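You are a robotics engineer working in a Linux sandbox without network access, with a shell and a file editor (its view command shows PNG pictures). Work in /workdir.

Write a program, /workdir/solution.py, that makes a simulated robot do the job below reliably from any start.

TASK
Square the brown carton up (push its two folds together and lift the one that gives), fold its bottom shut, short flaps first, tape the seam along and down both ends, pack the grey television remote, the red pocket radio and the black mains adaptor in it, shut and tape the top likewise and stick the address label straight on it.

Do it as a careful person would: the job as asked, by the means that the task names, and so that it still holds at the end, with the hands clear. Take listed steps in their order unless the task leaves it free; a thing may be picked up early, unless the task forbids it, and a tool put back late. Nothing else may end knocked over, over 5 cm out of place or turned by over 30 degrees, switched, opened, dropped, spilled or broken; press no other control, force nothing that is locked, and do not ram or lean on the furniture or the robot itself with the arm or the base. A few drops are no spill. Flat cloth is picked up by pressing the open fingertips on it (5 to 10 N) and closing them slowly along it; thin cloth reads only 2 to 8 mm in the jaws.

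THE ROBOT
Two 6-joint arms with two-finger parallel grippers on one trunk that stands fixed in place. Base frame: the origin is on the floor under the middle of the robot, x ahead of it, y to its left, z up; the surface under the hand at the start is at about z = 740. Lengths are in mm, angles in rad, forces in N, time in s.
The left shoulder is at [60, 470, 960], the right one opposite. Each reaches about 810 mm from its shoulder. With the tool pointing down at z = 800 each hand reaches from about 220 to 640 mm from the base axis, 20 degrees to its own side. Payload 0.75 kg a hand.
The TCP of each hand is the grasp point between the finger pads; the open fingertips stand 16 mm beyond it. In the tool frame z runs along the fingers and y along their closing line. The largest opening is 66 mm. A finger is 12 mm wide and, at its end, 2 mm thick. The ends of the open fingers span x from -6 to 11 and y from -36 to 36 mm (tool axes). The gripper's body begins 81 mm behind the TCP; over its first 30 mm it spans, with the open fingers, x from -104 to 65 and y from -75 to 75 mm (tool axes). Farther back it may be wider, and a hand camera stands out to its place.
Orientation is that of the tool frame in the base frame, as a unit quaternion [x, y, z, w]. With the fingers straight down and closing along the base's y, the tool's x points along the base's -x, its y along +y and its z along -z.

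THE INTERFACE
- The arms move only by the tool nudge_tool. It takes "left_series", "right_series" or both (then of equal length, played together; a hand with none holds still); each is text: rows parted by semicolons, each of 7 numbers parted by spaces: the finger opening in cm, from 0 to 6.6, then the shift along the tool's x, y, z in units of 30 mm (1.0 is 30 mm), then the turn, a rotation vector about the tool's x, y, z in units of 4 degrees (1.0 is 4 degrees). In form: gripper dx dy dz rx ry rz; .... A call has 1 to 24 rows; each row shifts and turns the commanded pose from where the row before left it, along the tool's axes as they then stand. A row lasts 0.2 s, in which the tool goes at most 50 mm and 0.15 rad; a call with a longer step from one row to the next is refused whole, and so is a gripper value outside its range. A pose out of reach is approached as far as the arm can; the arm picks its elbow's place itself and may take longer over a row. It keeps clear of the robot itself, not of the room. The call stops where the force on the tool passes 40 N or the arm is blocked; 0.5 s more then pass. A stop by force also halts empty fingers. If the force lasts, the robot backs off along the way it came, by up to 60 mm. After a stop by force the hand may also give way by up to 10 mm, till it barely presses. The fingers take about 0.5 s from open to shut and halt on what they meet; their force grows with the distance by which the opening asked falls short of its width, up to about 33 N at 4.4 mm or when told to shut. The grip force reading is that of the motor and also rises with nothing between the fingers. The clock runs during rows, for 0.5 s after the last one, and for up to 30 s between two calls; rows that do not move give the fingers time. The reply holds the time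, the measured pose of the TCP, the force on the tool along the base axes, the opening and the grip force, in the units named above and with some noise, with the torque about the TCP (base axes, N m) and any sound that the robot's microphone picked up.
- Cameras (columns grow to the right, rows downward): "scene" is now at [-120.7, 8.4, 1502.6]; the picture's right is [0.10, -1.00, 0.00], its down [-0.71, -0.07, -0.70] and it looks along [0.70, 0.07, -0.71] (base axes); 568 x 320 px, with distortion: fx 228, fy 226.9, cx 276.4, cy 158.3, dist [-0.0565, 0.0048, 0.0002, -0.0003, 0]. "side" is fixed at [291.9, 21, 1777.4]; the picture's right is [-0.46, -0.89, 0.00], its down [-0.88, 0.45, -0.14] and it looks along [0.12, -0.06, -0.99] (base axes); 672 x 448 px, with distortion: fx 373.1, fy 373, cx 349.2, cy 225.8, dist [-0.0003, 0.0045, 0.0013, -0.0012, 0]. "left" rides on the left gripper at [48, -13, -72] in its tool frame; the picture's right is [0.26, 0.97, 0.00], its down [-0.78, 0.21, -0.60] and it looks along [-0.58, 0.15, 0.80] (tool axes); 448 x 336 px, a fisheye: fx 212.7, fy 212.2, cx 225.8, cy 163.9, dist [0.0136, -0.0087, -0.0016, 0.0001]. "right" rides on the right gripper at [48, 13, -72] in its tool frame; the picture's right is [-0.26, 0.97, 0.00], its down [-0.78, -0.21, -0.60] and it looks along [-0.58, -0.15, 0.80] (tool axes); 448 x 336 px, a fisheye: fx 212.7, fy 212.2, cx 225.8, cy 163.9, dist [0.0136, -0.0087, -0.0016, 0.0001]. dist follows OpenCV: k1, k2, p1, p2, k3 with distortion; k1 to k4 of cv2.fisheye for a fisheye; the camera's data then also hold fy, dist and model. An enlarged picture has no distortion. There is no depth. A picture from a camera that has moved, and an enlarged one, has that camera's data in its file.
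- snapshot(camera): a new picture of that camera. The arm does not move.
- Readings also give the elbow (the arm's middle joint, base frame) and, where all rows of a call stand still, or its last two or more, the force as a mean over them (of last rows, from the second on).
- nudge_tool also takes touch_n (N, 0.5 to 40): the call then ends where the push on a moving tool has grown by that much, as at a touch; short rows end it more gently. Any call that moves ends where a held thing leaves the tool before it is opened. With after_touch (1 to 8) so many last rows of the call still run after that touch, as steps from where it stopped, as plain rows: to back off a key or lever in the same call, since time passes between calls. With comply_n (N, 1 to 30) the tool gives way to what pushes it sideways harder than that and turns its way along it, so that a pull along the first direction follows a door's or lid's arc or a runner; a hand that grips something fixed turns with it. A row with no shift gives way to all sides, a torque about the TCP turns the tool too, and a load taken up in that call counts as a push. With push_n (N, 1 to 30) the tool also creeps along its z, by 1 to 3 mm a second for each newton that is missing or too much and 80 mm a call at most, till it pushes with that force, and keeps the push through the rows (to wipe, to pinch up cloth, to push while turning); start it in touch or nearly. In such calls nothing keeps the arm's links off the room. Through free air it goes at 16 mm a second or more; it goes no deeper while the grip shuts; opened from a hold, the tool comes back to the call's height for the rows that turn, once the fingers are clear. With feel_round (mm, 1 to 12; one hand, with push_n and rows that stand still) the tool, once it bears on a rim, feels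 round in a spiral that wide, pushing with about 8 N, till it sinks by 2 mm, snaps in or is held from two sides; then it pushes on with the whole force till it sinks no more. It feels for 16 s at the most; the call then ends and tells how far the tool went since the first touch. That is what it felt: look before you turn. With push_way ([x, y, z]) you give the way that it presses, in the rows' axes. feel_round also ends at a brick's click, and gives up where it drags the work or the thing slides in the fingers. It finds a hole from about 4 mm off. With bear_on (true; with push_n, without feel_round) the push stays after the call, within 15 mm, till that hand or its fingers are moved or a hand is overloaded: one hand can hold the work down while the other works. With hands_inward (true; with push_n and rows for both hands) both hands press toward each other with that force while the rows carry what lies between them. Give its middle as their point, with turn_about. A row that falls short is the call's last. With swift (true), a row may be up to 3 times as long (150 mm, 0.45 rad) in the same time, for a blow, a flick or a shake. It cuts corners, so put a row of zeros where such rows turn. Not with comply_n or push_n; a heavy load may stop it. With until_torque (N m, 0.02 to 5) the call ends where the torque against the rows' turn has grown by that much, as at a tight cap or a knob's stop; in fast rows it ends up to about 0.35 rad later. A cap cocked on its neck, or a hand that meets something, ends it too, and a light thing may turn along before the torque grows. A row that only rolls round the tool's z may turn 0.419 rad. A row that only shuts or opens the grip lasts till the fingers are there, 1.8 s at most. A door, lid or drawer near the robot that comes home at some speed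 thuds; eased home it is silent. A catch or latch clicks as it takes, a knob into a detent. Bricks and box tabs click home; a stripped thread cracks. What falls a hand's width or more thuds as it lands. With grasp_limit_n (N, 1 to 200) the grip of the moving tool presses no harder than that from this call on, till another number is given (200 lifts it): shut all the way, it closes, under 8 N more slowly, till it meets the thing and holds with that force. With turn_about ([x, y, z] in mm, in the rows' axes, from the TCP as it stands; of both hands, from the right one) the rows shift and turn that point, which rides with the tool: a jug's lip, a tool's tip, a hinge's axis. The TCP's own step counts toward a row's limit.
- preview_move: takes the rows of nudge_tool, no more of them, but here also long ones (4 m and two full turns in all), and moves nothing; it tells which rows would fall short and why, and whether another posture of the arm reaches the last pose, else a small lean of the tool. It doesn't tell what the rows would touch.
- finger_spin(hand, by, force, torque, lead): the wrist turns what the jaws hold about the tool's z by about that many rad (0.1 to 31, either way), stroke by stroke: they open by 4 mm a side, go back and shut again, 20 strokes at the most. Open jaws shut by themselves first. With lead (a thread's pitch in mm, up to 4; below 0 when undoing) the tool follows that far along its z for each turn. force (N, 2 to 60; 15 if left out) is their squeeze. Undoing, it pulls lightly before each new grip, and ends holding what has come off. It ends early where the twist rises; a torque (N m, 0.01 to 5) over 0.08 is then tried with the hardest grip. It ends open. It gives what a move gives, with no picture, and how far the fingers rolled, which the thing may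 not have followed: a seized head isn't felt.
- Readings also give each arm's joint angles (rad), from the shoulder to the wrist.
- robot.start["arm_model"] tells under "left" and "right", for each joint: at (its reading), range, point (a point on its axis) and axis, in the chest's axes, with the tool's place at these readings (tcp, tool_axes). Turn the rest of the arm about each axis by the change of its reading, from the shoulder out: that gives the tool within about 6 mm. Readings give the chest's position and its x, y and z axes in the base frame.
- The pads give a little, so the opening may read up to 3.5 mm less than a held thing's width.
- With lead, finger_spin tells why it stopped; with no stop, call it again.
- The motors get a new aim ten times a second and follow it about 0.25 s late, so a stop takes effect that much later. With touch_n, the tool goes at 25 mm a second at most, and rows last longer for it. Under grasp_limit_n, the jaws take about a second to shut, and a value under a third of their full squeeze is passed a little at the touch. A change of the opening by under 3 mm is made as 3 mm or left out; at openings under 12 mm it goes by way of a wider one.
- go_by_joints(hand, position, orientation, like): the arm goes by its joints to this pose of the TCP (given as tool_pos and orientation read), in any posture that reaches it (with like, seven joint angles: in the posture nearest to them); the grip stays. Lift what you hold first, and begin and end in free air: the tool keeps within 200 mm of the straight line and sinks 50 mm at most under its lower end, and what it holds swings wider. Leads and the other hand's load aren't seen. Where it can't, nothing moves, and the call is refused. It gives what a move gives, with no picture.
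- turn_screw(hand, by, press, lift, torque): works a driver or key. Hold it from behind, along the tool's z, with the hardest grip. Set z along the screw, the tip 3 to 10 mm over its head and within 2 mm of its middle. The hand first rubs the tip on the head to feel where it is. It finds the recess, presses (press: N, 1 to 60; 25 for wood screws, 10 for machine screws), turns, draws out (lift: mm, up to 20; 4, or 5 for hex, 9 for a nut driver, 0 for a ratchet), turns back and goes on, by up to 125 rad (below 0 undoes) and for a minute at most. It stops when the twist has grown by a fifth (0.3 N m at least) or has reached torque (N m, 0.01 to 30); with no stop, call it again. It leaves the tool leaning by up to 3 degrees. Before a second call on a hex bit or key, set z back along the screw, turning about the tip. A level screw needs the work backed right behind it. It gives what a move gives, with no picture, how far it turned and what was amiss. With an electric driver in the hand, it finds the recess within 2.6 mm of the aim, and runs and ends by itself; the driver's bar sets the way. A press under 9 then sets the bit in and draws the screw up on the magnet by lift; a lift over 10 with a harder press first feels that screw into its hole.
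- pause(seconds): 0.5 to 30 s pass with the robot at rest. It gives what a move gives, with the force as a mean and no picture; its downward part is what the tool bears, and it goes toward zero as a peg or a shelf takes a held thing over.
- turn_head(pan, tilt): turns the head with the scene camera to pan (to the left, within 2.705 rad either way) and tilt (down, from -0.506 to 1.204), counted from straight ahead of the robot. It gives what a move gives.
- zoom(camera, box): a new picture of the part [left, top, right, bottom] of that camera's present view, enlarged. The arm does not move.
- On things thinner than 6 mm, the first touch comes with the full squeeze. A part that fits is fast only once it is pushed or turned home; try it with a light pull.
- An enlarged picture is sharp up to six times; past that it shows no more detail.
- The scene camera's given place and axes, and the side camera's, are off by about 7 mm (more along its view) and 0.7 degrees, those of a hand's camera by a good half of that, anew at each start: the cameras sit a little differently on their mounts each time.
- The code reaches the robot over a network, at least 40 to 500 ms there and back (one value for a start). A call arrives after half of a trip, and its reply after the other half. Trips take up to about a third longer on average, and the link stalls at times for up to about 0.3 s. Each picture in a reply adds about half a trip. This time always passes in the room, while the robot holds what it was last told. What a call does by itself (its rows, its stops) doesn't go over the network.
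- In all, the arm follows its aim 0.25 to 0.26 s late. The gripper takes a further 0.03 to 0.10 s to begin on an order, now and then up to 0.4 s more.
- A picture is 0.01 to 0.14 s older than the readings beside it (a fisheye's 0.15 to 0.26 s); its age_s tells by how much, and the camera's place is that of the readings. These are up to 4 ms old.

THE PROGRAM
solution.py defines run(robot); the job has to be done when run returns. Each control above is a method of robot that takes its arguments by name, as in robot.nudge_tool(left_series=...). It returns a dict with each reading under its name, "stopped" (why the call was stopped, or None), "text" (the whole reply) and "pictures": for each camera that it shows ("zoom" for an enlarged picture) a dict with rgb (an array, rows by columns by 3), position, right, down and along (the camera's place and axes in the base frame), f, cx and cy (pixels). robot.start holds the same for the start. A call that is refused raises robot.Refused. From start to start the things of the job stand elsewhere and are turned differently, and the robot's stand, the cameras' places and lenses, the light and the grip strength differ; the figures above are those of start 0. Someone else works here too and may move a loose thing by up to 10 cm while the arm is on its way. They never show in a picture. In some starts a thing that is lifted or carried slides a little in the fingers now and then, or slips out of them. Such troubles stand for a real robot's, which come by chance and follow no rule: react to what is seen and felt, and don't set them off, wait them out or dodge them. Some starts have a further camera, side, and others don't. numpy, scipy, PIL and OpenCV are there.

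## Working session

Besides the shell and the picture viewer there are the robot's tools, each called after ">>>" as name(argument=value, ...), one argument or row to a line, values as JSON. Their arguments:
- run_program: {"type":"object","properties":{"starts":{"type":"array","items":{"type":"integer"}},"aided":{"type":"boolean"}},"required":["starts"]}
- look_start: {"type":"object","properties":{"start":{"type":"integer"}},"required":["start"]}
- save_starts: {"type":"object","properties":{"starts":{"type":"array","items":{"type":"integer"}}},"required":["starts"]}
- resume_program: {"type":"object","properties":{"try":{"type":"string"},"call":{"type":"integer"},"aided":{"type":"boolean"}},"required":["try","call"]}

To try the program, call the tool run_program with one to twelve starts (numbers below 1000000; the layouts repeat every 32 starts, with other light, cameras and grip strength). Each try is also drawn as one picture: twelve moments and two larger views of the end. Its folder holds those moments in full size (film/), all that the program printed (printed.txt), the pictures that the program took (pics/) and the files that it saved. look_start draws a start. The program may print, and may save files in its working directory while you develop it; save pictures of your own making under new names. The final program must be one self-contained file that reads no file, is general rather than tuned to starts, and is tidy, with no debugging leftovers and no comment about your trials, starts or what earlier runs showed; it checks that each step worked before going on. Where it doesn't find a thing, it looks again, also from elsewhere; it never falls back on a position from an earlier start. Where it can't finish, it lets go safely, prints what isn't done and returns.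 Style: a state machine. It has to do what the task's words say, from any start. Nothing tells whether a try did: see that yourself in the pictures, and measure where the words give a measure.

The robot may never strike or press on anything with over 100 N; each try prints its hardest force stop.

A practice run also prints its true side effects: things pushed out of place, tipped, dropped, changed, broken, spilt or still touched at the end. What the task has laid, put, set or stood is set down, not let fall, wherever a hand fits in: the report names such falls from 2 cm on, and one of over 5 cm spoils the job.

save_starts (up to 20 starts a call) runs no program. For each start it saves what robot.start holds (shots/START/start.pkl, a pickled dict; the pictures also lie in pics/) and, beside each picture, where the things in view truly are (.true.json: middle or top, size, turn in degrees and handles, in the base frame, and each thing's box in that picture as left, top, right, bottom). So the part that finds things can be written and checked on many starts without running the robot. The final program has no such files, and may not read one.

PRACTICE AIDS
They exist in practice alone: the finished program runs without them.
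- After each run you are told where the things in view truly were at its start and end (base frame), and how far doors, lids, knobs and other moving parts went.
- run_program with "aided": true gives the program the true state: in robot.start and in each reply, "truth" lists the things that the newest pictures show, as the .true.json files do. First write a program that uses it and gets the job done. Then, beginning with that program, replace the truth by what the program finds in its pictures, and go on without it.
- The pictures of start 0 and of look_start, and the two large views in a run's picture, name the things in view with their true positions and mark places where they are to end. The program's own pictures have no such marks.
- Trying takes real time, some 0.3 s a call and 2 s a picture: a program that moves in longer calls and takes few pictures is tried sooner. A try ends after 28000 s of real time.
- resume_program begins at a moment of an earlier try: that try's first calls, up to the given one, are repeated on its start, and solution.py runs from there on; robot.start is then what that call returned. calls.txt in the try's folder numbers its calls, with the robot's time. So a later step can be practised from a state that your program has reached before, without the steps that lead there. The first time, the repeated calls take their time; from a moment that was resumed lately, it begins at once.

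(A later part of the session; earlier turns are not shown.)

```bash
cd /workdir && sed -n 400,760p src/e_job.py; cat dev.py build.py stub.sh ev.sh st.sh tt.py
```

```text
        seen = SHAPES['roller'].locate(self.eyes.look(reckoned.origin, 240), reckoned, 37, 0)
        print('roller', reckoned.local(seen.origin).round(), round(seen.score, 2))
        if seen.score > 0.7:
            gun.droop += reckoned.local(seen.origin)[1] / -GUN_GRIP[0] / DEG
        return seen.score > 0.7

    def tape_far_end(self, gun):
        self.arms.go('right', gun.pose(OUT + 22, -35, 5))
        self.arms.creep({'right': [gun.pose(OUT + 12, -48, 5)]})
        gun.bear(OUT + 2, -48, 5, gun.lid.u, 1.8, 24)
        gun.lid = Place(gun.lid.at(gun.where()[0] + 1 - OUT), gun.lid.yaw)
        for up in -48, -36, -24, -13:
            gun.wring(OUT - 4, up, 5, gun.lid.u, 0.2)
        gun.twist = 0
        gun.roll((OUT + 3, -10, 5), (OUT + 3, 16, 5), *[(OUT - 8, 32, 5)] * 3)

    def tape_seam(self, gun):
        """Halfway along, the left hand gives way and takes hold again behind the roller."""
        arms, lid, axes = self.arms, gun.lid, self.holder(self.box)
        gun.roll((102, 28, 15))
        top = gun.bear(102, 4, 15, Z, 6, 24)[1]
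        require(gun.where()[1] > -4, 'the roller is not on the lid')
        top = gun.bear(55, top, 15, Z, 6, 6)[1]
        gun.roll((35, top, 12))
        self.check_hold('right', 'gun', HANDLE)
        arms.shift('left', 45 * Z)
        arms.go('left', by_tip(lid.at(25, 58, 45), axes), by_tip(lid.at(25, 58, 14), axes), grip=20)
        arms.creep({'left': [by_tip(lid.at(25, 58, 2), axes)]})
        arms.press({'left': -16 * Z})
        gun.roll((-15, top, -15))
        top = gun.bear(-55, top, -35, Z, 5.5, 10)[1]
        top = gun.bear(-102, top, -35, Z, 5.5, 6)[1]
        gun.roll((-108, 16, -45), (-OUT - 6, 14, -54), (-OUT - 10, -14, -58))

    def tape_near_end(self, gun):
        arms = self.arms
        arms.creep({'right': [gun.pose(-OUT - 6, -15, -58)]})
        for up in -15, -28, -41, -54:
            gun.wring(4 - OUT, up, -58, -gun.lid.u, 0.06)
        arms.heard('snap')
        for lean in -48, -40, -33, -26:
            gun.roll((4 - OUT, -54, lean))
            if arms.heard('snap'):
                break
        gun.twist = 0
        gun.roll((-OUT - 14, -50, lean))
        arms.shift('right', 110 * Z)

    def return_gun(self):
        arms = self.arms
        way = self.gun_way()[::-1]
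        p, axes = way[0]
        if not arms.parked('left'):
            self.rise('left', 70)
            arms.park('left')
        along, across, up = self.box.local(Gun(arms, self.box).roller())
        if np.hypot(along, across) < 200:
            self.rise('right', 75 - up)
            arms.go('right', (p + (self.box.origin[2] + 65 - TABLE) * Z, axes))
        arms.go('right', (p + 15 * Z, axes))
        arms.creep({'right': way[:1]})
        arms.go('right', *way[1:], steady=True)
        arms.held = None
        arms.grip('right', 66, rows=4)
        arms.shift('right', 90 * Z)
        arms.park('right')
        return 'check_tape'

    def check_tape(self):
        """Looks at the seam and the near end from the head, and at the far end from the right hand."""
        box = self.find_box(shut=True)
        front, back = self.eyes.look(box.origin, 380), self.eyes.glance(box.at(HALF_LONG), 130 * box.u - 60 * box.v)
        near, far = ([(end * HALF_LONG, -down) for down in (10, 16, 22, 28)] for end in (-1, 1))
        print('covered', front.taped(box, SEAM), front.taped(box, near), back.taped(box, far))
        if min(front.taped(box, SEAM), front.taped(box, near), back.taped(box, far)) < 0.7:
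            self.setbacks['tapes', self.upright] += 1
            require(self.setbacks['tapes', self.upright] < 4, 'the tape does not stick')
            sprung = fit_open_box(front, box, 24, self.flaps)
            self.box = sprung if sprung.score > 0.55 and front.taped(box, SEAM) < 0.5 else box
            return 'fold_long'
        self.steps_done = 4 if self.upright else 2
        return 'take_label' if self.upright else 'turn_over'

    # ------------------------------------------------------------ turning over and packing

    def turn_over(self):
        """The hands press the long walls between them. The left is the pivot, while the right rolls the carton over."""
        arms, box = self.arms, self.box
        self.choose_site(-195)
        lean = max(self.stretch(box), self.stretch(self.site))

        def hands(off, *steps):
            poses = {h: [] for h in HANDS}
            for roll, clear in steps:
                part, tilt = roll / 180, 86 + roll / 18
                height = HALF_LONG * sind(roll) + max(106 * cosd(roll), -65 * cosd(roll)) + clear
                axis = Place(at_height(box.origin + (self.site.origin - box.origin) * part, TABLE + height),
                             box.yaw + (self.site.yaw - box.yaw) * part)
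                rolled = rot(Z, axis.yaw) @ rot(Y, 15 - roll) @ leaning(Y, tilt, X)
                poses['left'].append(by_tip(axis.at(0, HALF_WIDE + off + 3, 4), leaning(heading(axis.yaw - 90 + lean), 62, axis.u)))
                poses['right'].append(by_tip(axis.at(0, -HALF_WIDE - off), rolled))
            return poses

        def squeeze():
            return sum(side * (arms.pose(h)[0] - arms.target(h)[0]) @ box.v for h, side in zip(HANDS, (1, -1)))

        arms.fly({h: poses[0] for h, poses in hands(50, (0, 110)).items()}, {'left': 0, 'right': 64})
        arms.move(hands(25, (0, 3)))
        arms.creep(hands(8, (0, 0)))
        off = -2
        for _ in range(4):
            arms.move(hands(off, (0, 0)), speed=30, steady=True)
            if squeeze() > 9:
                break
            off -= (11 - squeeze()) / 2
        arms.move(hands(off, (0, 25)), speed=80, steady=True)
        for rolls in np.arange(15, 181, 15).reshape(6, 2):
            arms.move(hands(off, *[(roll, 22) for roll in rolls]), speed=100, spin=30, steady=True)
        arms.move(hands(off, (180, -1)), speed=40, steady=True)
        arms.move(hands(22, (180, 4)), speed=60)
        arms.move(hands(45, (180, 130)))
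        arms.park()
        return 'find_side'

    def find_side(self):
        """Sees whether the taped bottom is still up or the carton stands on it."""
        view = self.eyes.look(self.site.at(up=100), 650)
        taped = fit_shut_box(view, self.box, 110)
        upright = fit_open_box(view, Place(self.site.at(up=WALL + CARD), self.site.yaw), 110, [0, 0, 0, 0])
        if view.taped(taped, SEAM) > 0.6 and taped.score > upright.score:
            self.box = taped
            self.setbacks['turns'] += 1
            require(self.setbacks['turns'] < 4, 'the carton does not turn over')
            return 'turn_over'
        require(upright.score > 0.55, 'the carton does not stand on its bottom')
        self.upright, self.box, self.flaps = True, upright, [0, 0, 0, 0]
        return 'spread'

    def spread(self):
        """Bends the long flaps outward, which makes room for the hand."""
        self.find_box()
        self.recentre()
        arms, box = self.arms, self.box

        def both(*steps):
            return {h: [self.beside_flap(box, h, angle * part, *rest) for angle, *rest in steps] for h, part in zip(HANDS, (0.72, 1))}

        inside = {h: poses[0] for h, poses in both((0, -38)).items()}
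        arms.fly({h: (p + 60 * Z, axes) for h, (p, axes) in inside.items()}, {'left': 60, 'right': 50})
        arms.move(both((0, -38)))
        arms.move(both((-15, -22), (-30, -22), (-45, -22, 50), (-60, -30, 45)), speed=60)
        arms.call('pause', seconds=2)
        arms.move({h: [(arms.target(h)[0] + 110 * Z, arms.target(h)[1])] for h in HANDS})
        arms.park()
        self.flaps[2:] = -15, -28
        return 'pack'

    def way_to(self, hand, item, along, twist, tilt):
        """Tool poses down to a grip on a thing beside the carton, keeping off the edge of its open flap."""
        place = Place(item.at(along), item.yaw + twist)
        across = self.box.local(place.origin)[1]
        entry = place.origin + np.sign(across) * max(0, 188 - abs(across)) * self.box.v
        high = entry + (205 * Z - 50 * self.box.v if hand == 'right' else 140 * Z)
        tips = high, entry + 120 * Z, entry + 45 * Z, place.at(up=45), place.at(up=7)
        return [by_tip(tip, leaning(place.u, tilt, place.v)) for tip in tips]

    def pack(self):
        """The right hand stows what it can take, and the left passes it the rest. The radio goes in last, on top."""
        box = self.find_box()
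        if self.carried and not self.lies_outside(self.carried):
            self.packed.append(self.carried)
        self.carried = None
        items = {name: self.eyes.find(name) for name in ITEMS if name not in self.packed}
        if not items:
            self.steps_done = 3
            return 'fold_short'

        def clear(name, points):
            return all(items[other].distance(points, *ITEMS[other][:2]) > 3 for other in items if other != name)

        def takes(hand, name, item, along, twist, tilt):
            fingers = Place(item.at(along), item.yaw + twist).grid((-10 - tilt / 2, 0, 10), (-40, -33, 33, 40))
            return clear(name, fingers) and reaches(hand, self.way_to(hand, item, along, twist, tilt))

        def relays(name):
            length, width, _ = ITEMS[name]
            for across, ahead in itertools.product((195, 210, 180, 165, 225, 240), (0, 20, 40, 60)):
                relay = Place(at_height(box.at(length / 2 - 115 + ahead, across), TABLE), 0)
                outline = relay.grid(np.linspace(-length, length, 16) / 2, (-width / 2 - 10, 0, width / 2 + 10))
                if clear(name, outline) and takes('right', name, relay, *GRIP):
                    yield relay

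        due = sorted(items.keys() - {'radio'} or items, key=lambda name: items[name].origin[1] + 0.5 * items[name].origin[0])
        in_the_way = [name for name in items if name not in due and box.local(items[name].origin)[1] > 0]
        for names in due, in_the_way:
            for name in names:
                if takes('right', name, items[name], *GRIP):
                    if name in due:
                        self.stow(name, items[name])
                    else:
                        self.shift_item('right', name, items[name], GRIP, Place(at_height(box.at(10, -205), TABLE), 0))
                    return 'pack'
            for off, name, twist, tilt in itertools.product((0, 0.1, -0.1, 0.2, -0.2, 0.3, -0.3), names, (0, -12, -24), (0, 10, 20, 30, 38)):
                grip = off * ITEMS[name][0], twist, tilt
                if (ITEMS[name][1] < 50 or not twist) and takes('left', name, items[name], *grip):
                    for relay in relays(name):
                        if takes('left', name, relay, grip[0], 0, tilt):
                            self.shift_item('left', name, items[name], grip, relay)
                            return 'pack'
        raise Trouble('there is no room to take the things')

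    def lies_outside(self, name):
        try:
            return self.box.distance(self.eyes.find(name).origin[None], 2 * HALF_LONG, 2 * HALF_WIDE) > 0
        except Trouble:
            return False

    def pick(self, hand, name, item, grip):
        """Takes a thing across its width and lifts it. Gives the fingertips' height over its underside and the way back."""
        arms = self.arms
        way = self.way_to(hand, item, *grip)
        arms.fly({hand: way[0]}, {hand: 66})
        arms.go(hand, way[1])
        way = self.way_to(hand, self.eyes.confirm(name, hand), *grip)
        arms.go(hand, *way[2:4])
        arms.settle(hand, within=1.5)
        arms.creep({hand: way[4:]})
        height = arms.tip(hand)[2] - TABLE
        require(height < ITEMS[name][2] - 6, 'a finger is not down beside the %s' % name)
        arms.grip(hand, 0, rows=4)
        self.check_hold(hand, name, ITEMS[name][1])

        def put_back():
            if np.linalg.norm(arms.pose(hand)[0] - way[3][0]) > 90:
                self.rise(hand, TABLE + 205 - arms.tip(hand)[2])
                arms.go(hand, *way[:2])
            arms.go(hand, *way[2:])
            arms.grip(hand, 66)
            arms.go(hand, *way[3::-1])

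        arms.held, self.put_back = name, put_back
        arms.go(hand, *way[3:1:-1])
        self.check_hold(hand, name, ITEMS[name][1])
        return height, way[1::-1]

    def shift_item(self, hand, name, item, grip, spot):
        arms = self.arms
        height, way_back = self.pick(hand, name, item, grip)
        way = self.way_to(hand, spot, grip[0], 0, grip[2])
        over_carton = way_back + way[:2] if hand == 'right' else []
        arms.go(hand, *over_carton, *way[2:4])
        self.check_hold(hand, name, ITEMS[name][1])
        arms.creep({hand: [by_tip(spot.at(grip[0], 0, height - 1), way[4][1])]})
        arms.held, self.eyes.seen[name] = None, spot
        arms.grip(hand, 66)
        arms.go(hand, *way[3::-1])
        arms.park(hand)

    def stow(self, name, item):
        arms = self.arms
        across, turn, bed, lean = STOWED[name]
        height, way_back = self.pick('right', name, item, GRIP)
        floor = Place(at_height(self.box.origin, TABLE + 2 * CARD), self.box.yaw)
        axes = rot(floor.u, lean) @ rot(Z, turn) @ leaning(floor.u, GRIP[2], floor.v)
        down = [by_tip(floor.at(0, across * part, up), axes) for part, up in ((0.6, 200), (0.8, 100), (1, 35 + bed))]
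        self.carried = name
        arms.go('right', *way_back, down[0])
        self.check_hold('right', name, ITEMS[name][1])
        arms.go('right', *down[1:], speed=90)
        arms.creep({'right': [by_tip(floor.at(0, across, bed + height + abs(lean) / 3), axes)]}, speed=40)
        arms.held = None
        arms.grip('right', min(66, ITEMS[name][1] + 12))
        arms.go('right', *down[::-1])
        arms.grip('right', 66)
        stowed = SHAPES[name].locate(self.eyes.snapshot('right'), Place(floor.at(0, across, bed), floor.yaw + turn), 50, 30)
        print('stowed', name, floor.local(stowed.origin).round(), round(stowed.yaw - floor.yaw), round(stowed.score, 2))
        arms.park('right')
        if stowed.score > 0.65:
            self.packed.append(name)
            self.carried = None

    # ------------------------------------------------------------ labelling

    def take_label(self):
        """Gets a finger under the end that stands out from the feeder, bends that end up, pinches it and peels."""
        arms, label = self.arms, self.eyes.find('label')
        axes = leaning(label.u, 35, -label.u)

        def under(bend, opening, back=0.0, up=0.0, lean=0):
            end = label.at(22 * (1 - cosd(bend)) - 57 - back, 0, 22 * sind(bend) + up)
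            return end - 2 * axes[:, 2] - opening / 2 * axes[:, 1], rot(label.v, -lean) @ axes @ rot(Y, -self.skew)

        peeling = (50, 0, -5, 20), (50, 0, -20, 90, 13), (50, 0, 10, 140, 13)
        for self.skew in 0, 4, 8, 12, 16:
            if reaches('right', [under(*step) for step in ((50, 30),) + peeling], 5):
                break
        arms.fly({'right': under(0, 30, 40, 100)}, {'right': 30})
< truncated lines 298-323 >
...0 * Z)
        return 'press_label'

    def press_label(self):
        """Presses the label on, spot by spot, along its sides and along its middle."""
        arms, spot = self.arms, self.label_place()

        def on(along, up):
            return by_tip(spot.at(along, 0, up), leaning(spot.u, 0, spot.v))

        arms.fly({'right': on(0, 70)}, {'right': 56})
        for opening in 56, 18:
            arms.go('right', on(0, 15), grip=opening)
            arms.creep({'right': [on(0, -3)]})
            arms.press({'right': -9 * Z})
            along = 0
            for following in 16, 32, 48, -16, -32, -48:
                arms.go('right', on(along, 18), on(following, 18), on(following, -3), on(following, -3), steady=True)
                along = following
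            arms.go('right', on(along, 20))
        arms.go('right', on(0, 120))
        arms.park()
        return 'check_label'

    def check_label(self):
        self.find_box(shut=True)
        spot = self.label_place()
        label = SHAPES['stuck label'].locate(self.eyes.look(spot.origin, 300), spot, 50, 30)
        if label.score < 0.7:
            self.setbacks['labels'] += 1
            require(self.setbacks['labels'] < 4, 'the label is not on the carton')
            return 'take_label'
        if abs(label.yaw - spot.yaw) > 5:
            print('Not done: the label is %.0f degrees askew' % abs(label.yaw - spot.yaw))
        return 'done'


def run(robot):
    Job(robot).run()
"""Dev harness: loads src/*.py into one namespace, adds logging, truth and stage snapshots."""
import os,re,sys,glob,pickle,threading,time,traceback,types
_m=types.ModuleType('job'); sys.modules['job']=_m; NS=_m.__dict__
for f in sorted(glob.glob('/workdir/src/*.py')): exec(compile(open(f).read(),f,'exec'),NS)
globals().update({k:v for k,v in NS.items() if not k.startswith('__')})
import util
def f0(v): return '['+' '.join('%.0f'%x for x in np.ravel(v))+']'
def f1(v): return '['+' '.join('%.1f'%x for x in np.ravel(v))+']'
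def f2(v): return '['+' '.join('%.2f'%x for x in np.ravel(v))+']'
def watchdog(limit):
    def kill(): time.sleep(limit); print('WATCHDOG',flush=True); os._exit(3)
    threading.Thread(target=kill,daemon=True).start()
class Spy:
    """Wraps the robot: counts calls, keeps the truth, logs."""
    def __init__(s,robot,limit):
        watchdog(limit); s.r=robot; s.start=robot.start; s.Refused=robot.Refused; s.n=0; s.out=open('log.txt','w'); s.truth={}; s.t=robot.start.get('time_s',0)
        s.no=int(re.search(r'start(\d+)',os.getcwd()).group(1)); s.take(robot.start); s.cams={}; s.job=None; s.watch={}; s.last=''
    def log(s,*a): print(*a,file=s.out,flush=True)
    def take(s,r):
        s.t=r.get('time_s',s.t)
        for t in r.get('truth') or []: s.truth[t['name'].replace('brown carton ','')]=dict(t,t=s.t)
        return r
    def __getattr__(s,name):
        def f(**k):
            s.n+=1; r=s.take(getattr(s.r,name)(**k))
            e=[l for l in r['text'].split('\n') if l.startswith('heard')]
            if r.get('stopped'): e.append('STOP '+str(r['stopped'])[:90])
            if e: s.log('     #%d '%s.n+' / '.join(e)[:200])
            return r
        return f
    def rep(s,tag,hands=('left','right'),box=True):
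        a=s.job.arms; t='#%d %s'%(s.n,tag)
        for h in hands:
            p,R=a.pose(h); c,C=a.target(h); tip=p+16*R[:,2]
            G_=GUNS[-1] if GUNS and s.job.state=='tape' else Gun(a,s.job.box)
            if s.job.state=='tape' and h=='right': tip=G_.lid.local(G_.roller())
            g=s.truth.get('red tape gun')
            if s.job.state in('take_gun','tape','return_gun') and h=='right' and g and g['t']==s.t and a.width(h)<35:
                G=R@G_.hold().T; c0=np.array(g['centre'],float); d=G.T@(np.array(g['handles'][0])-c0); an=wrap(azimuth(d)-azimuth([-93,-17]))
                bn=np.degrees(np.arctan2(d[2]-1,np.hypot(d[0],d[1]))); N=c0+G@rot(Z,an)@rot(Y,bn)@[140,-51,1]; B=true_place(s.truth,'box')[1]
                t+=' gun%s a%.0f b%.0f T%.2f d%.0f'%(f0(B.local(N)-[0,0,s.job.box.origin[2]+3.5-TABLE] if s.job.state=='tape' else G.T@(N-G_.roller())),an,bn,np.array(a.reply['right_wrist_torque'])@R[:,2],G_.twist)
            t+=' |%s%s e%s F%s w%.0f'%(h[0].upper(),f0(tip),f0(p-c),f0(a.reply[h+'_ft_force']),a.width(h))
        b=s.box() if box else ''
        s.log(t+(b if b!=s.last else '')); s.last=b
    def dump(s):
        cams={k:dict(v,rgb=np.zeros(v['rgb'].shape[:2]+(0,))) for k,v in s.cams.items()}
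        j=s.job; d=dict(arms={k:v for k,v in j.arms.__dict__.items() if k!='robot'},job={k:v for k,v in j.__dict__.items() if k not in('arms','eyes','put_back')},
            eyes={k:v for k,v in j.eyes.__dict__.items() if k not in('arms','S','v')},n=s.n,t=s.t,truth=s.truth,cams=cams)
        d['arms']['reply']={k:v for k,v in j.arms.reply.items() if k!='pictures'}
        pickle.dump(d,open('/workdir/state/%s_%d.pkl'%(os.path.basename(os.getcwd()),s.n),'wb'))
    def box(s):
        T=s.truth; t=' ||'; new=lambda n:n in T and T[n]['t']==s.t
        if new('inside'): t+=' in%s y%.0f'%(f0(T['inside']['top']),wrap(T['inside']['yaw'],180))
        elif new('brown carton'): c=T['brown carton']; t+=' C%s y%.0f'%(f0(c['centre']),c['yaw'])
        if new('brown carton') and T['brown carton']['tilt']!=90: t+=' t%s'%T['brown carton']['tilt']
        for n in ('left wall','right wall','back wall'):
            if new(n): t+=' sq%.0f'%(T[n]['now'] if n[0]!='b' else 180-T[n]['now']); break
        for n in sorted(T):
            if 'flap' in n and 'brown' not in n and new(n) and abs(T[n]['now'])>1.5 and abs(T[n]['now']-90)>1.5: t+=' %s%.0f'%(''.join(w[0] for w in n.split()[:2]),T[n]['now'])
        if 'label' in s.job.state and new('address label'): c=T['address label']; t+=' L%s y%.0f t%s'%(f0(s.job.box.local(np.array(c['centre']))),wrap(c['yaw']+90-s.job.box.yaw),c.get('tilt'))
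        if s.job.state=='pack':
            for k,n in NAMES.items():
                if new(n) and T[n]['centre']!=s.__dict__.get(k): t+=' %s%s y%.0f'%(k[:3],f0(T[n]['centre']),wrap(T[n]['yaw']+90,180)); s.__dict__[k]=T[n]['centre']
        return t
    def look(s,P,size,cam='side'):
        try:
            if cam not in s.cams: s.cams[cam]=s.snapshot(camera=cam)['pictures'][cam]
        except s.Refused: return s.look(P,size,'scene')
        p=s.cams[cam]; uv=util.project(p,P)[0]; hw=size/2*p['f']/((np.asarray(P)-p['position'])@p['along'])
        H,W=p['rgb'].shape[:2]; hw=min(hw,W/2); hh=hw*H/W
        u=np.clip(uv[0],hw,W-hw); v=np.clip(uv[1],hh,H-hh)
        s.zoom(camera=cam,box=[max(0,int(u-hw)),max(0,int(v-hh)),min(W,int(u+hw)),min(H,int(v+hh))])
_play=Arms.play
GUNS=[]; _gi=Gun.__init__
def gi(s,*a):
    _gi(s,*a)
    if sys._getframe(1).f_code.co_name=='tape': GUNS.append(s)
Gun.__init__=gi
def play(self,paths,*a,**k):
    r=_play(self,paths,*a,**k); S=self.robot
    fr=[f for f in traceback.extract_stack() if f.filename.endswith('job.py')]
    fr=[f for f in fr if f.name not in('creep','roll','bear')] or fr
    tag='%s:%d'%(fr[-1].name,fr[-1].lineno) if fr else '?'
    S.rep(tag,list(paths))
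    w=S.watch.get(S.job.state)
    if w: S.look(self.tip(list(paths)[-1]) if len(w)>2 else S.job.site.at(up=100),*w[:2])
    return r
Arms.play=play
NAMES={'remote':'grey television remote','radio':'red pocket radio','adaptor':'black mains adaptor'}
RealEyes=Eyes
def keep(S,kind,views,**k):
    for v in views: v.slopes={}; v.shades={}
    os.makedirs('data',exist_ok=True)
    pickle.dump(dict(kind=kind,views=[{a:b for a,b in v.__dict__.items()} for v in views],truth=S.truth,t=S.t,state=S.job.state,upright=S.job.upright,site=S.job.site and (S.job.site.origin,S.job.site.yaw),
        poses={h:S.job.arms.pose(h) for h in HANDS},gauge=np.zeros(3) if S.job.eyes.gauge is None else S.job.eyes.gauge,start=S.no,**k),open('data/%03d_%s.pkl'%(S.n,kind),'wb'))
def data(pattern):
    for f in sorted(glob.glob('/workdir/runs/%s.pkl'%pattern)):
        d=pickle.load(open(f,'rb')); vs=[]
        for a in d['views']: v=View.__new__(View); v.__dict__.update(a); v.shades={}; vs.append(v)
        d['views']=vs; d['file']=f[14:]; yield d
def true_place(T,k):
    if k in ITEMS: t=T[NAMES[k]]; return t,Place(at_height(t['centre'],TABLE),wrap(t['yaw']+90,180))
    if k=='label': t=T['address label']; return t,Place(at_height(t['centre'],815),t['yaw']+90)
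    if k=='gun': t=T['red tape gun']; return t,Place(at_height(np.array(t['centre'])+rot(Z,t['yaw'])@[30,8,1],770),t['yaw'])
    c=T['inside']; y=c['yaw']+90
    if k=='flat carton': return c,Place(at_height(np.array(c['top'])+40*heading(y)-76.5*heading(y+90),TABLE),y)
    if k=='opened carton': return c,Place(at_height(np.array(c['top'])+40*heading(y),TABLE),y)
    return c,Place(at_height(c['top'],TABLE),wrap(c['yaw'],180))
class TrueEyes(RealEyes):
    """The real eyes, with a log and a store of their pictures."""
    def __init__(s,arms): RealEyes.__init__(s,arms); s.S=arms.robot; s.v=[]; s.gauge=None
    def snapshot(s,c): v=RealEyes.snapshot(s,c); s.v.append(v); return v
    def look(s,*a): v=RealEyes.look(s,*a); s.v.append(v); return v
    def calibrate(s): RealEyes.calibrate(s); s.v=[]; s.S.log('offsets',f1(s.errors['left'][6:]/DEG),f1(s.errors['right'][6:]/DEG))
    def flush(s,kind,p=None):
        if s.v: keep(s.S,kind.replace(' ','-'),s.v,place=p and p.__dict__,box=s.S.job.box and s.S.job.box.__dict__,flaps=s.S.job.flaps)
        s.v=[]
    def note(s,name,f,*a,**k):
        s.flush('misc'); p=None
        try: p=f(s,*a,**k); return p
        finally:
            n=len(s.v); s.flush(name,p); t='  #%d see %s (%d)'%(s.S.n,name,n)
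            if p:
                t+=' %s y%.0f s%.2f'%(f0(p.origin[:2]),p.yaw,p.score)+(' '+f0(p.flaps) if hasattr(p,'flaps') else '')+(' lean%d'%p.lean if hasattr(p,'lean') else '')
                try:
                    c,T=true_place(s.S.truth,name)
                    if s.gauge is None: s.gauge=p.origin-T.origin; t+=' gauge'+f0(s.gauge)
                    t+=' err%s %.1f'%(f0((p.origin-T.origin-s.gauge)[:2]),wrap(p.yaw-T.yaw,180))+('' if c['t']>s.S.t-4 else ' old')
                except KeyError: pass
            s.S.log(t)
    def search(s,name,*a,**k): return s.note(name,RealEyes.search,name,*a,**k)
    def confirm(s,name,hand): return s.note(name,RealEyes.confirm,name,hand)
def peek(j,hand,target,pos,zoom=None):
    a=j.arms; sg=1 if hand=='right' else -1; L=unit([-.58,-.15*sg,.8]); c=np.array([48,13*sg,-72.]); d=unit(np.array(target,float)-pos); best=None
    R0=Rotation.align_vectors([d],[L])[0].as_matrix()
    for r in range(0,360,15):
        R=rot(d,r)@R0; p=pos-R@c
        for q in postures(hand,p,R,10):
            sc=abs(q-a.aim[hand]).sum()+3*R[2,2]
            if p[2]>860 and (best is None or sc<best[0]): best=(sc,p,R)
    a.fly({hand:(best[1]+60*Z,best[2])}); a.go(hand,best[1:]); a.grip(hand,66)
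    p=a.call('snapshot',camera=hand)['pictures'][hand]
    if zoom: a.call('zoom',camera=hand,box=[int(226-zoom),int(164-zoom*.75),int(226+zoom),int(164+zoom*.75)])
    a.shift(hand,60*Z); a.park(hand)
def drive(robot,limit=1200,until=(),watch={},true=True,state=None,end=None,most=99):
    S=Spy(robot,limit); S.watch=watch
    if true: NS['Eyes']=TrueEyes
    j=S.job=Job(S)
    if robot.start.get('time_s',0)>0:
        for f in sorted(glob.glob('/workdir/state/*_start%d_*.pkl'%S.no),reverse=True):
            d=pickle.load(open(f,'rb'))
            if abs(d.get('t',d['arms']['reply']['time_s'])-robot.start['time_s'])<2.5 and ('left_joint angles' not in robot.start or np.allclose(d['arms']['reply']['right_joint angles']+d['arms']['reply']['left_joint angles'],robot.start['right_joint angles']+robot.start['left_joint angles'],atol=.01)): break
        else: raise SystemExit('no state %s %s'%(robot.start['time_s'],list(robot.start)))
        S.log('resumed',f)
        j.arms.__dict__.update(d['arms']); j.__dict__.update(d['job']); j.eyes.__dict__.update(d['eyes']); j.put_back=j.return_gun; S.n=d['n']; S.truth=d['truth']; S.cams=d['cams']; S.t=j.arms.reply['time_s']
    if state: j.state=state
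    NS['print']=lambda *a:S.log('  #%d >>'%S.n,*a)
    try:
        for _ in range(100):
            S.dump(); S.log('== %s call %d t %.0f'%(j.state,S.n,S.t))
            if j.state=='done' or j.state in until: break
            was=j.state; j.step(); j.eyes.flush('after-'+was)
            if sum(v for k,v in j.setbacks.items() if k!='slides')>most: S.log('too many setbacks'); break
        if end: end(S,j)
    except Exception: S.log(''.join(l for l in traceback.format_exc().split('\n') if 'e_job' in l or not l.startswith(' '))[-500:])
    return S,j
"""Concatenates src/*.py into solution.py."""
import glob
open('/workdir/solution.py','w').write(''.join(open(f).read() for f in sorted(glob.glob('/workdir/src/*.py'))))
#!/bin/bash
# usage: stub.sh "args of drive"
printf "import sys; sys.path.insert(0,'/workdir')\nfrom dev import *\ndef run(robot):\n    drive(robot,%s)\n" "$1" > /workdir/solution.py
#!/bin/bash
# usage: ev.sh run  -> the troubles of each start
for d in /workdir/runs/$1_start*; do echo "${d##*_} $(grep -E '>>|STOP|Error|too many|WATCH' $d/log.txt | sed -E 's/^ +//; s/stopped in row [0-9]+ //; s/the force on the tool passed its limit.*/force/; s/: the held.*/ left/; s/np.float64//g; s/ >>//' | cut -c1-${W:-80} | tr '\n' '|') END $(grep '^==' $d/log.txt | tail -1 | cut -c4-)"; done
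#!/bin/bash
# usage: st.sh RUN start from to  -> compact log
RUN=$1 W=${W:-170} bash lg.sh $2 $3 $4 | sed -E 's/ F\[[^]]*\]//g; s/(crease_short|fold_long|tape_far_end|tape_near_end|tape_seam|turn_over|take_gun)://; s/the force on the tool passed its limit at/force/; s/\(the readings.*//; s/: the held thing left.*/ left/'
import re,sys,glob
src=open(sys.argv[2] if len(sys.argv)>2 else 'src/e_job.py').read()
for f in sorted(glob.glob('runs/%s/log.txt'%sys.argv[1])):
    txt=open(f).read()
    for m in re.finditer(r'== tape call (\d+).*?(?=\n== |\Z)',txt,re.S):
        rows=[(r[0],)+tuple(map(float,r[1:])) for r in re.findall(r'#\d+ (\w+):\d+ gun\[(\S+) (\S+) (\S+)\] a(\S+) b(\S+) T(\S+) d(\S+) \|R\[(\S+) (\S+) (\S+)\]',m.group(0))]
        if not rows: continue
        far=[r for r in rows if r[0] in('wring','tape_far_end') and r[1]>100 and r[3]<0 and r[7]>0]; near=[r for r in rows if r[1]<-100 and r[7]<0]
        seam=[r for r in rows if r[0]=='tape_seam']; s2=[r for r in rows if r[0]=='tape_far_end' and r[3]>15]
        lat=lambda r:'%d'%r[2]; g=lambda R,i:R[i] if R else (0,)*11
        cov=re.search(r'covered (\S+) (\S+) (\S+)',txt[m.end():]); 
        lid=[r for r in seam if r[3]<16 and r[1]>-125]
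        print(f[14:16],m.group(1),'s',lat(rows[0]),lat(rows[1]),'far',lat(g(far,0)),lat(g(far,-1)),'z%d:%d t%d'%(g(far,0)[3],g(far,-1)[3],g(far,-1)[7]),'s2',lat(g(s2,-1)),'lid',' '.join('%d:%d(%d)'%(r[1],r[2],r[9]) for r in lid[1:2]+lid[-4::1]),'b%d'%g(lid,-1)[5],'near',lat(g(near,0)),lat(g(near,-1)),'z%d:%d t%d'%(g(near,0)[3],g(near,-1)[3],g(near,-1)[7]),' '.join(c[:3] for c in cov.groups()) if cov else '')
```

```bash
cd /workdir && sed -n 690,728p src/e_job.py; python3 tt.py '078*'; ls runs | tail -30
```

```text
            return end - 2 * axes[:, 2] - opening / 2 * axes[:, 1], rot(label.v, -lean) @ axes @ rot(Y, -self.skew)

        peeling = (50, 0, -5, 20), (50, 0, -20, 90, 13), (50, 0, 10, 140, 13)
        for self.skew in 0, 4, 8, 12, 16:
            if reaches('right', [under(*step) for step in ((50, 30),) + peeling], 5):
                break
        arms.fly({'right': under(0, 30, 40, 100)}, {'right': 30})
        arms.go('right', under(0, 30, 22, 20))
        arms.creep({'right': [under(0, 30, 18)]})
        arms.creep({'right': [under(0, 30)]})
        arms.creep({'right': [under(20, 30), under(35, 30), under(50, 30)]}, speed=30)
        arms.creep({'right': [under(50, 0, 0, 2)]}, {'right': 0}, speed=30)
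        arms.grip('right', 0)
        arms.go('right', *[under(*step) for step in peeling], speed=50)
        return 'stick_label'

    def label_place(self):
        return Place(self.box.at(0, 27, CARD), self.box.yaw)

    def stick_label(self):
        """Sets the label's free end on the lid, lays the rest down towards the robot and draws the fingers off."""
        arms, spot = self.arms, self.label_place()

        def holding(along, up, tilt=58):
            p, axes = by_tip(spot.at(along, 0, up), leaning(spot.u, tilt, -spot.u))
            return p, axes @ rot(Y, -self.skew)

        arms.go('right', holding(30, 130, 35), holding(-5, 95))
        for angles in (45,), (60, 74), (86,):
            arms.creep({'right': [holding(62 - 99 * sind(angle), 99 * cosd(angle) + 2) for angle in angles]})
        arms.grip('right', 12)
        arms.creep({'right': [holding(-48, 11), holding(-75, 11)]}, speed=40)
        arms.shift('right', 70 * Z)
        return 'press_label'

    def press_label(self):
        """Presses the label on, spot by spot, along its sides and along its middle."""
        arms, spot = self.arms, self.label_place()

64 151 s 6 -6 far -2 2 z-46:-12 t15 s2 9 lid 99:-4(2) 29:-3(1) -10:-4(2) -46:-8(1) -89:-9(0) b-4 near -7 -10 z-22:-59 t-10 1.0 1.0 1.0
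64 472 s 7 -4 far -3 -2 z-43:-12 t13 s2 9 lid 100:-4(0) 32:-4(2) -11:-8(2) -46:-12(3) -93:-14(3) b-5 near 0 0 z0:0 t0 1.0 0.0 1.0
64 551 s 3 -6 far -5 -7 z-41:-9 t14 s2 -2 lid 102:-4(0) 34:-3(1) -10:-3(3) -48:-5(1) -94:-6(1) b-3 near 0 0 z0:0 t0 1.0 0.0 0.7
64 629 s 8 -4 far -4 -3 z-40:-9 t15 s2 0 lid 102:-3(1) 32:-1(2) -10:-3(6) -48:-4(5) -95:-2(7) b-4 near 0 0 z0:0 t0 1.0 0.0 1.0
65 152 s 7 -5 far -1 -2 z-50:-16 t21 s2 3 lid 96:5(-1) 25:2(0) -9:-6(1) -44:-11(-1) -91:-11(-1) b-3 near -12 -4 z-24:-62 t-14 1.0 1.0 1.0
65 453 s 6 -6 far 1 0 z-43:-15 t17 s2 0 lid 103:-3(0) 32:-7(0) -4:-12(3) -40:-17(-1) -87:-16(0) b-4 near -17 -14 z-20:-57 t-13 0.6 1.0 1.0
65 545 s 18 -3 far 1 -1 z-49:-17 t17 s2 3 lid 97:0(2) 30:-3(3) -5:-8(3) -42:-14(-1) -88:-16(-2) b-3 near -15 -18 z-24:-56 t-12 1.0 1.0 1.0
66 156 s 51 31 far 29 23 z-48:-15 t24 s2 27 lid 103:22(2) 23:7(1) -8:-3(5) -36:-11(1) -82:-19(1) b-6 near -21 -8 z-26:-61 t-16 0.6 0.5 0.0
66 251 s 25 7 far 6 9 z-46:-12 t24 s2 8 lid 100:3(1) 32:3(2) -5:2(5) -44:-2(5) -93:-6(3) b-3 near -11 -7 z-21:-59 t-16 1.0 1.0 1.0
66 543 s -7 -21 far -14 -14 z-46:-16 t19 s2 -9 lid 94:-16(2) 23:-18(3) -6:-24(6) -44:-26(4) -90:-26(4) b-6 near 0 0 z0:0 t0 0.1 0.0 1.0
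66 620 s 1 -11 far -5 -5 z-46:-13 t20 s2 -4 lid 96:-6(3) 23:-8(3) -9:-16(4) -45:-19(1) -94:-15(3) b-6 near 0 0 z0:0 t0 0.6 0.0 1.0
66 699 s 18 8 far 13 11 z-49:-15 t20 s2 14 lid 97:7(2) 23:4(4) -6:-4(5) -39:-7(4) -87:-11(4) b-5 near -10 -4 z-25:-51 t-25 1.0 1.0 1.0
67 203 s 2 -3 far -2 0 z-60:-25 t18 s2 0 lid 43:-5(1) 23:-5(1) -8:-9(3) -44:-14(0) -90:-14(-1) b-4 near -10 -6 z-31:-64 t-14 0.8 1.0 1.0
67 476 s -9 -8 far -1 2 z-53:-18 t16 s2 1 lid 101:-2(3) 29:-9(3) -5:-12(6) -40:-14(6) -87:-15(5) b-5 near -25 -22 z-23:-50 t-10 1.0 0.0 1.0
67 568 s 22 -1 far 0 -1 z-55:-22 t15 s2 1 lid 100:3(2) -13:-14(3) -47:-20(1) -46:-19(3) -90:-19(2) b-5 near -23 -21 z-21:-51 t-10 1.0 0.0 1.0
67 660 s 9 -24 far -22 -27 z-56:-24 t17 s2 -24 lid 51:-24(2) -7:-24(5) -46:-25(2) -42:-22(6) -88:-21(6) b-1 near -42 -35 z-25:-54 t-10 1.0 0.0 1.0
67 753 s 48 1 far 2 0 z-53:-23 t14 s2 1 lid 97:3(3) -47:2(1) -46:4(2) -45:4(4) -87:3(1) b1 near -6 -14 z-24:-60 t-9 1.0 1.0 1.0
69 167 s 8 -3 far 0 3 z-49:-15 t17 s2 3 lid 100:-1(0) 30:-3(2) -8:-10(2) -44:-14(0) -90:-13(-1) b-4 near -12 -9 z-21:-61 t-12 0.8 1.0 1.0
69 507 s 8 -3 far -5 -16 z-41:-1 t25 s2 -15 lid 170:-4(0) 172:-6(-1) 170:-4(0) 170:-6(0) 168:-6(0) b-2 near 0 0 z0:0 t0 0.0 0.5 1.0
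69 580 s -57 -56 far 0 0 z0:0 t0 s2 0 lid  b0 near 0 0 z0:0 t0 0.0 0.7 0.7
70 201 s 11 -2 far 1 4 z-46:-11 t22 s2 2 lid 103:7(-1) 25:6(1) -8:-1(2) -43:-6(1) -89:-7(0) b-2 near -8 -3 z-18:-57 t-17 1.0 1.0 1.0
70 517 s -8 -4 far -5 -7 z-41:-13 t25 s2 -8 lid 172:-8(-2) 170:-8(-2) 172:-8(-2) 171:-8(-2) 170:-8(-2) b-6 near 0 0 z0:0 t0 0.3 0.0 0.2
71 247 s 3 -4 far -1 3 z-45:-10 t20 s2 5 lid 102:1(0) 32:0(3) -4:-3(4) -41:-7(3) -91:-6(3) b-3 near -12 -7 z-18:-55 t-14 1.0 1.0 1.0
71 530 s 4 -3 far 1 3 z-50:-14 t17 s2 3 lid 98:-1(2) 27:-4(3) -13:-11(4) -46:-10(5) -93:-11(7) b-5 near -19 -13 z-16:-55 t-13 1.0 1.0 1.0
73 156 s -1 -1 far -1 -4 z-59:-25 t18 s2 -4 lid 46:-13(0) 25:-14(1) -10:-20(3) -43:-25(2) -90:-24(1) b-6 near -25 -19 z-28:-63 t-15 0.6 0.5 1.0
73 246 s 39 36 far 30 22 z-55:-23 t20 s2 25 lid 98:24(1) 26:11(1) -6:0(3) -40:-10(0) -86:-18(-1) b-5 near -20 -9 z-33:-69 t-14 1.0 0.5 1.0
73 333 s 52 35 far 33 18 z-58:-21 t20 s2 19 lid 96:20(2) 23:0(1) -8:-7(4) -33:-15(1) -81:-25(-1) b-7 near -27 -10 z-34:-58 t-11 1.0 0.5 1.0
73 424 s 46 27 far 32 21 z-58:-25 t19 s2 0 lid 47:7(3) -13:-7(3) -43:-14(1) -43:-15(1) -88:-23(0) b-6 near -25 -17 z-29:-69 t-13 1.0 0.5 1.0
74 184 s 5 -8 far 1 8 z-51:-19 t22 s2 9 lid 98:0(3) 21:0(2) -11:-6(5) -34:-11(0) -82:-10(1) b-3 near -5 -3 z-27:-64 t-16 0.8 0.2 1.0
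74 276 s 33 22 far 20 16 z-51:-20 t23 s2 20 lid 98:20(1) 23:10(1) -9:4(2) -38:-3(-1) -83:-6(-1) b-3 near -5 2 z-24:-64 t-15 0.9 1.0 1.0
74 562 s 5 0 far 1 5 z-51:-22 t21 s2 3 lid 126:7(-3) 125:7(-3) 126:7(-3) 126:7(-3) 126:7(-3) b1 near 0 0 z0:0 t0 0.2 0.0 1.0
74 635 s 8 -3 far 2 1 z-48:-16 t20 s2 2 lid 124:9(-1) 124:9(-1) 124:9(-1) 126:7(-2) 123:6(-2) b0 near 0 0 z0:0 t0 0.2 0.0 1.0
78 152 s 8 -7 far -1 -2 z-51:-17 t20 s2 0 lid 95:-6(0) 25:-6(1) -14:-11(2) -50:-12(0) -96:-9(1) b-4 near -8 -7 z-24:-62 t-16 1.0 1.0 1.0
78 455 s 6 0 far -1 0 z-49:-17 t17 s2 3 lid 98:-4(-1) -7:-7(2) -45:-11(0) -47:-9(2) -90:-10(1) b-4 near 0 0 z0:0 t0 1.0 0.0 1.0
78 536 s 5 -6 far -2 -2 z-50:-18 t19 s2 0 lid 99:-3(1) -9:-7(4) -46:-11(4) -48:-8(4) -91:-8(4) b-5 near 0 0 z0:0 t0 1.0 0.0 1.0
78 626 s -29 -39 far -29 -6 z-46:-13 t24 s2 -2 lid 53:-16(0) 35:-12(0) -2:-3(1) -45:2(-2) -35:5(2) b1 near 0 0 z0:0 t0 
80 153 s 4 -6 far -3 1 z-50:-13 t16 s2 0 lid 107:-3(3) 38:-1(4) -7:-2(3) -42:-5(3) -88:-4(1) b-4 near -8 -7 z-20:-58 t-8 1.0 1.0 1.0
80 437 s 2 -3 far 0 0 z-46:-13 t12 s2 6 lid 100:-2(2) 33:-5(1) -10:-7(3) -47:-12(0) -93:-9(2) b-4 near -11 -8 z-15:-50 t-9 1.0 1.0 1.0
85 155 s 2 -4 far -1 -1 z-54:-20 t18 s2 -1 lid 46:-6(2) 25:-7(1) -13:-12(2) -48:-13(1) -97:-10(2) b-4 near -9 -8 z-24:-62 t-12 1.0 1.0 1.0
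067_start33
067_start38
067_start39
067_start48
067_start51
067_start53
067_start55
067_start59
068_start38
069_start38
070_start38
071_start38
072_start38
073_start38
074_start59
075_start38
076_start59
077_start38
078_start64
078_start65
078_start66
078_start67
078_start69
078_start70
078_start71
078_start73
078_start74
078_start78
078_start80
078_start85
```

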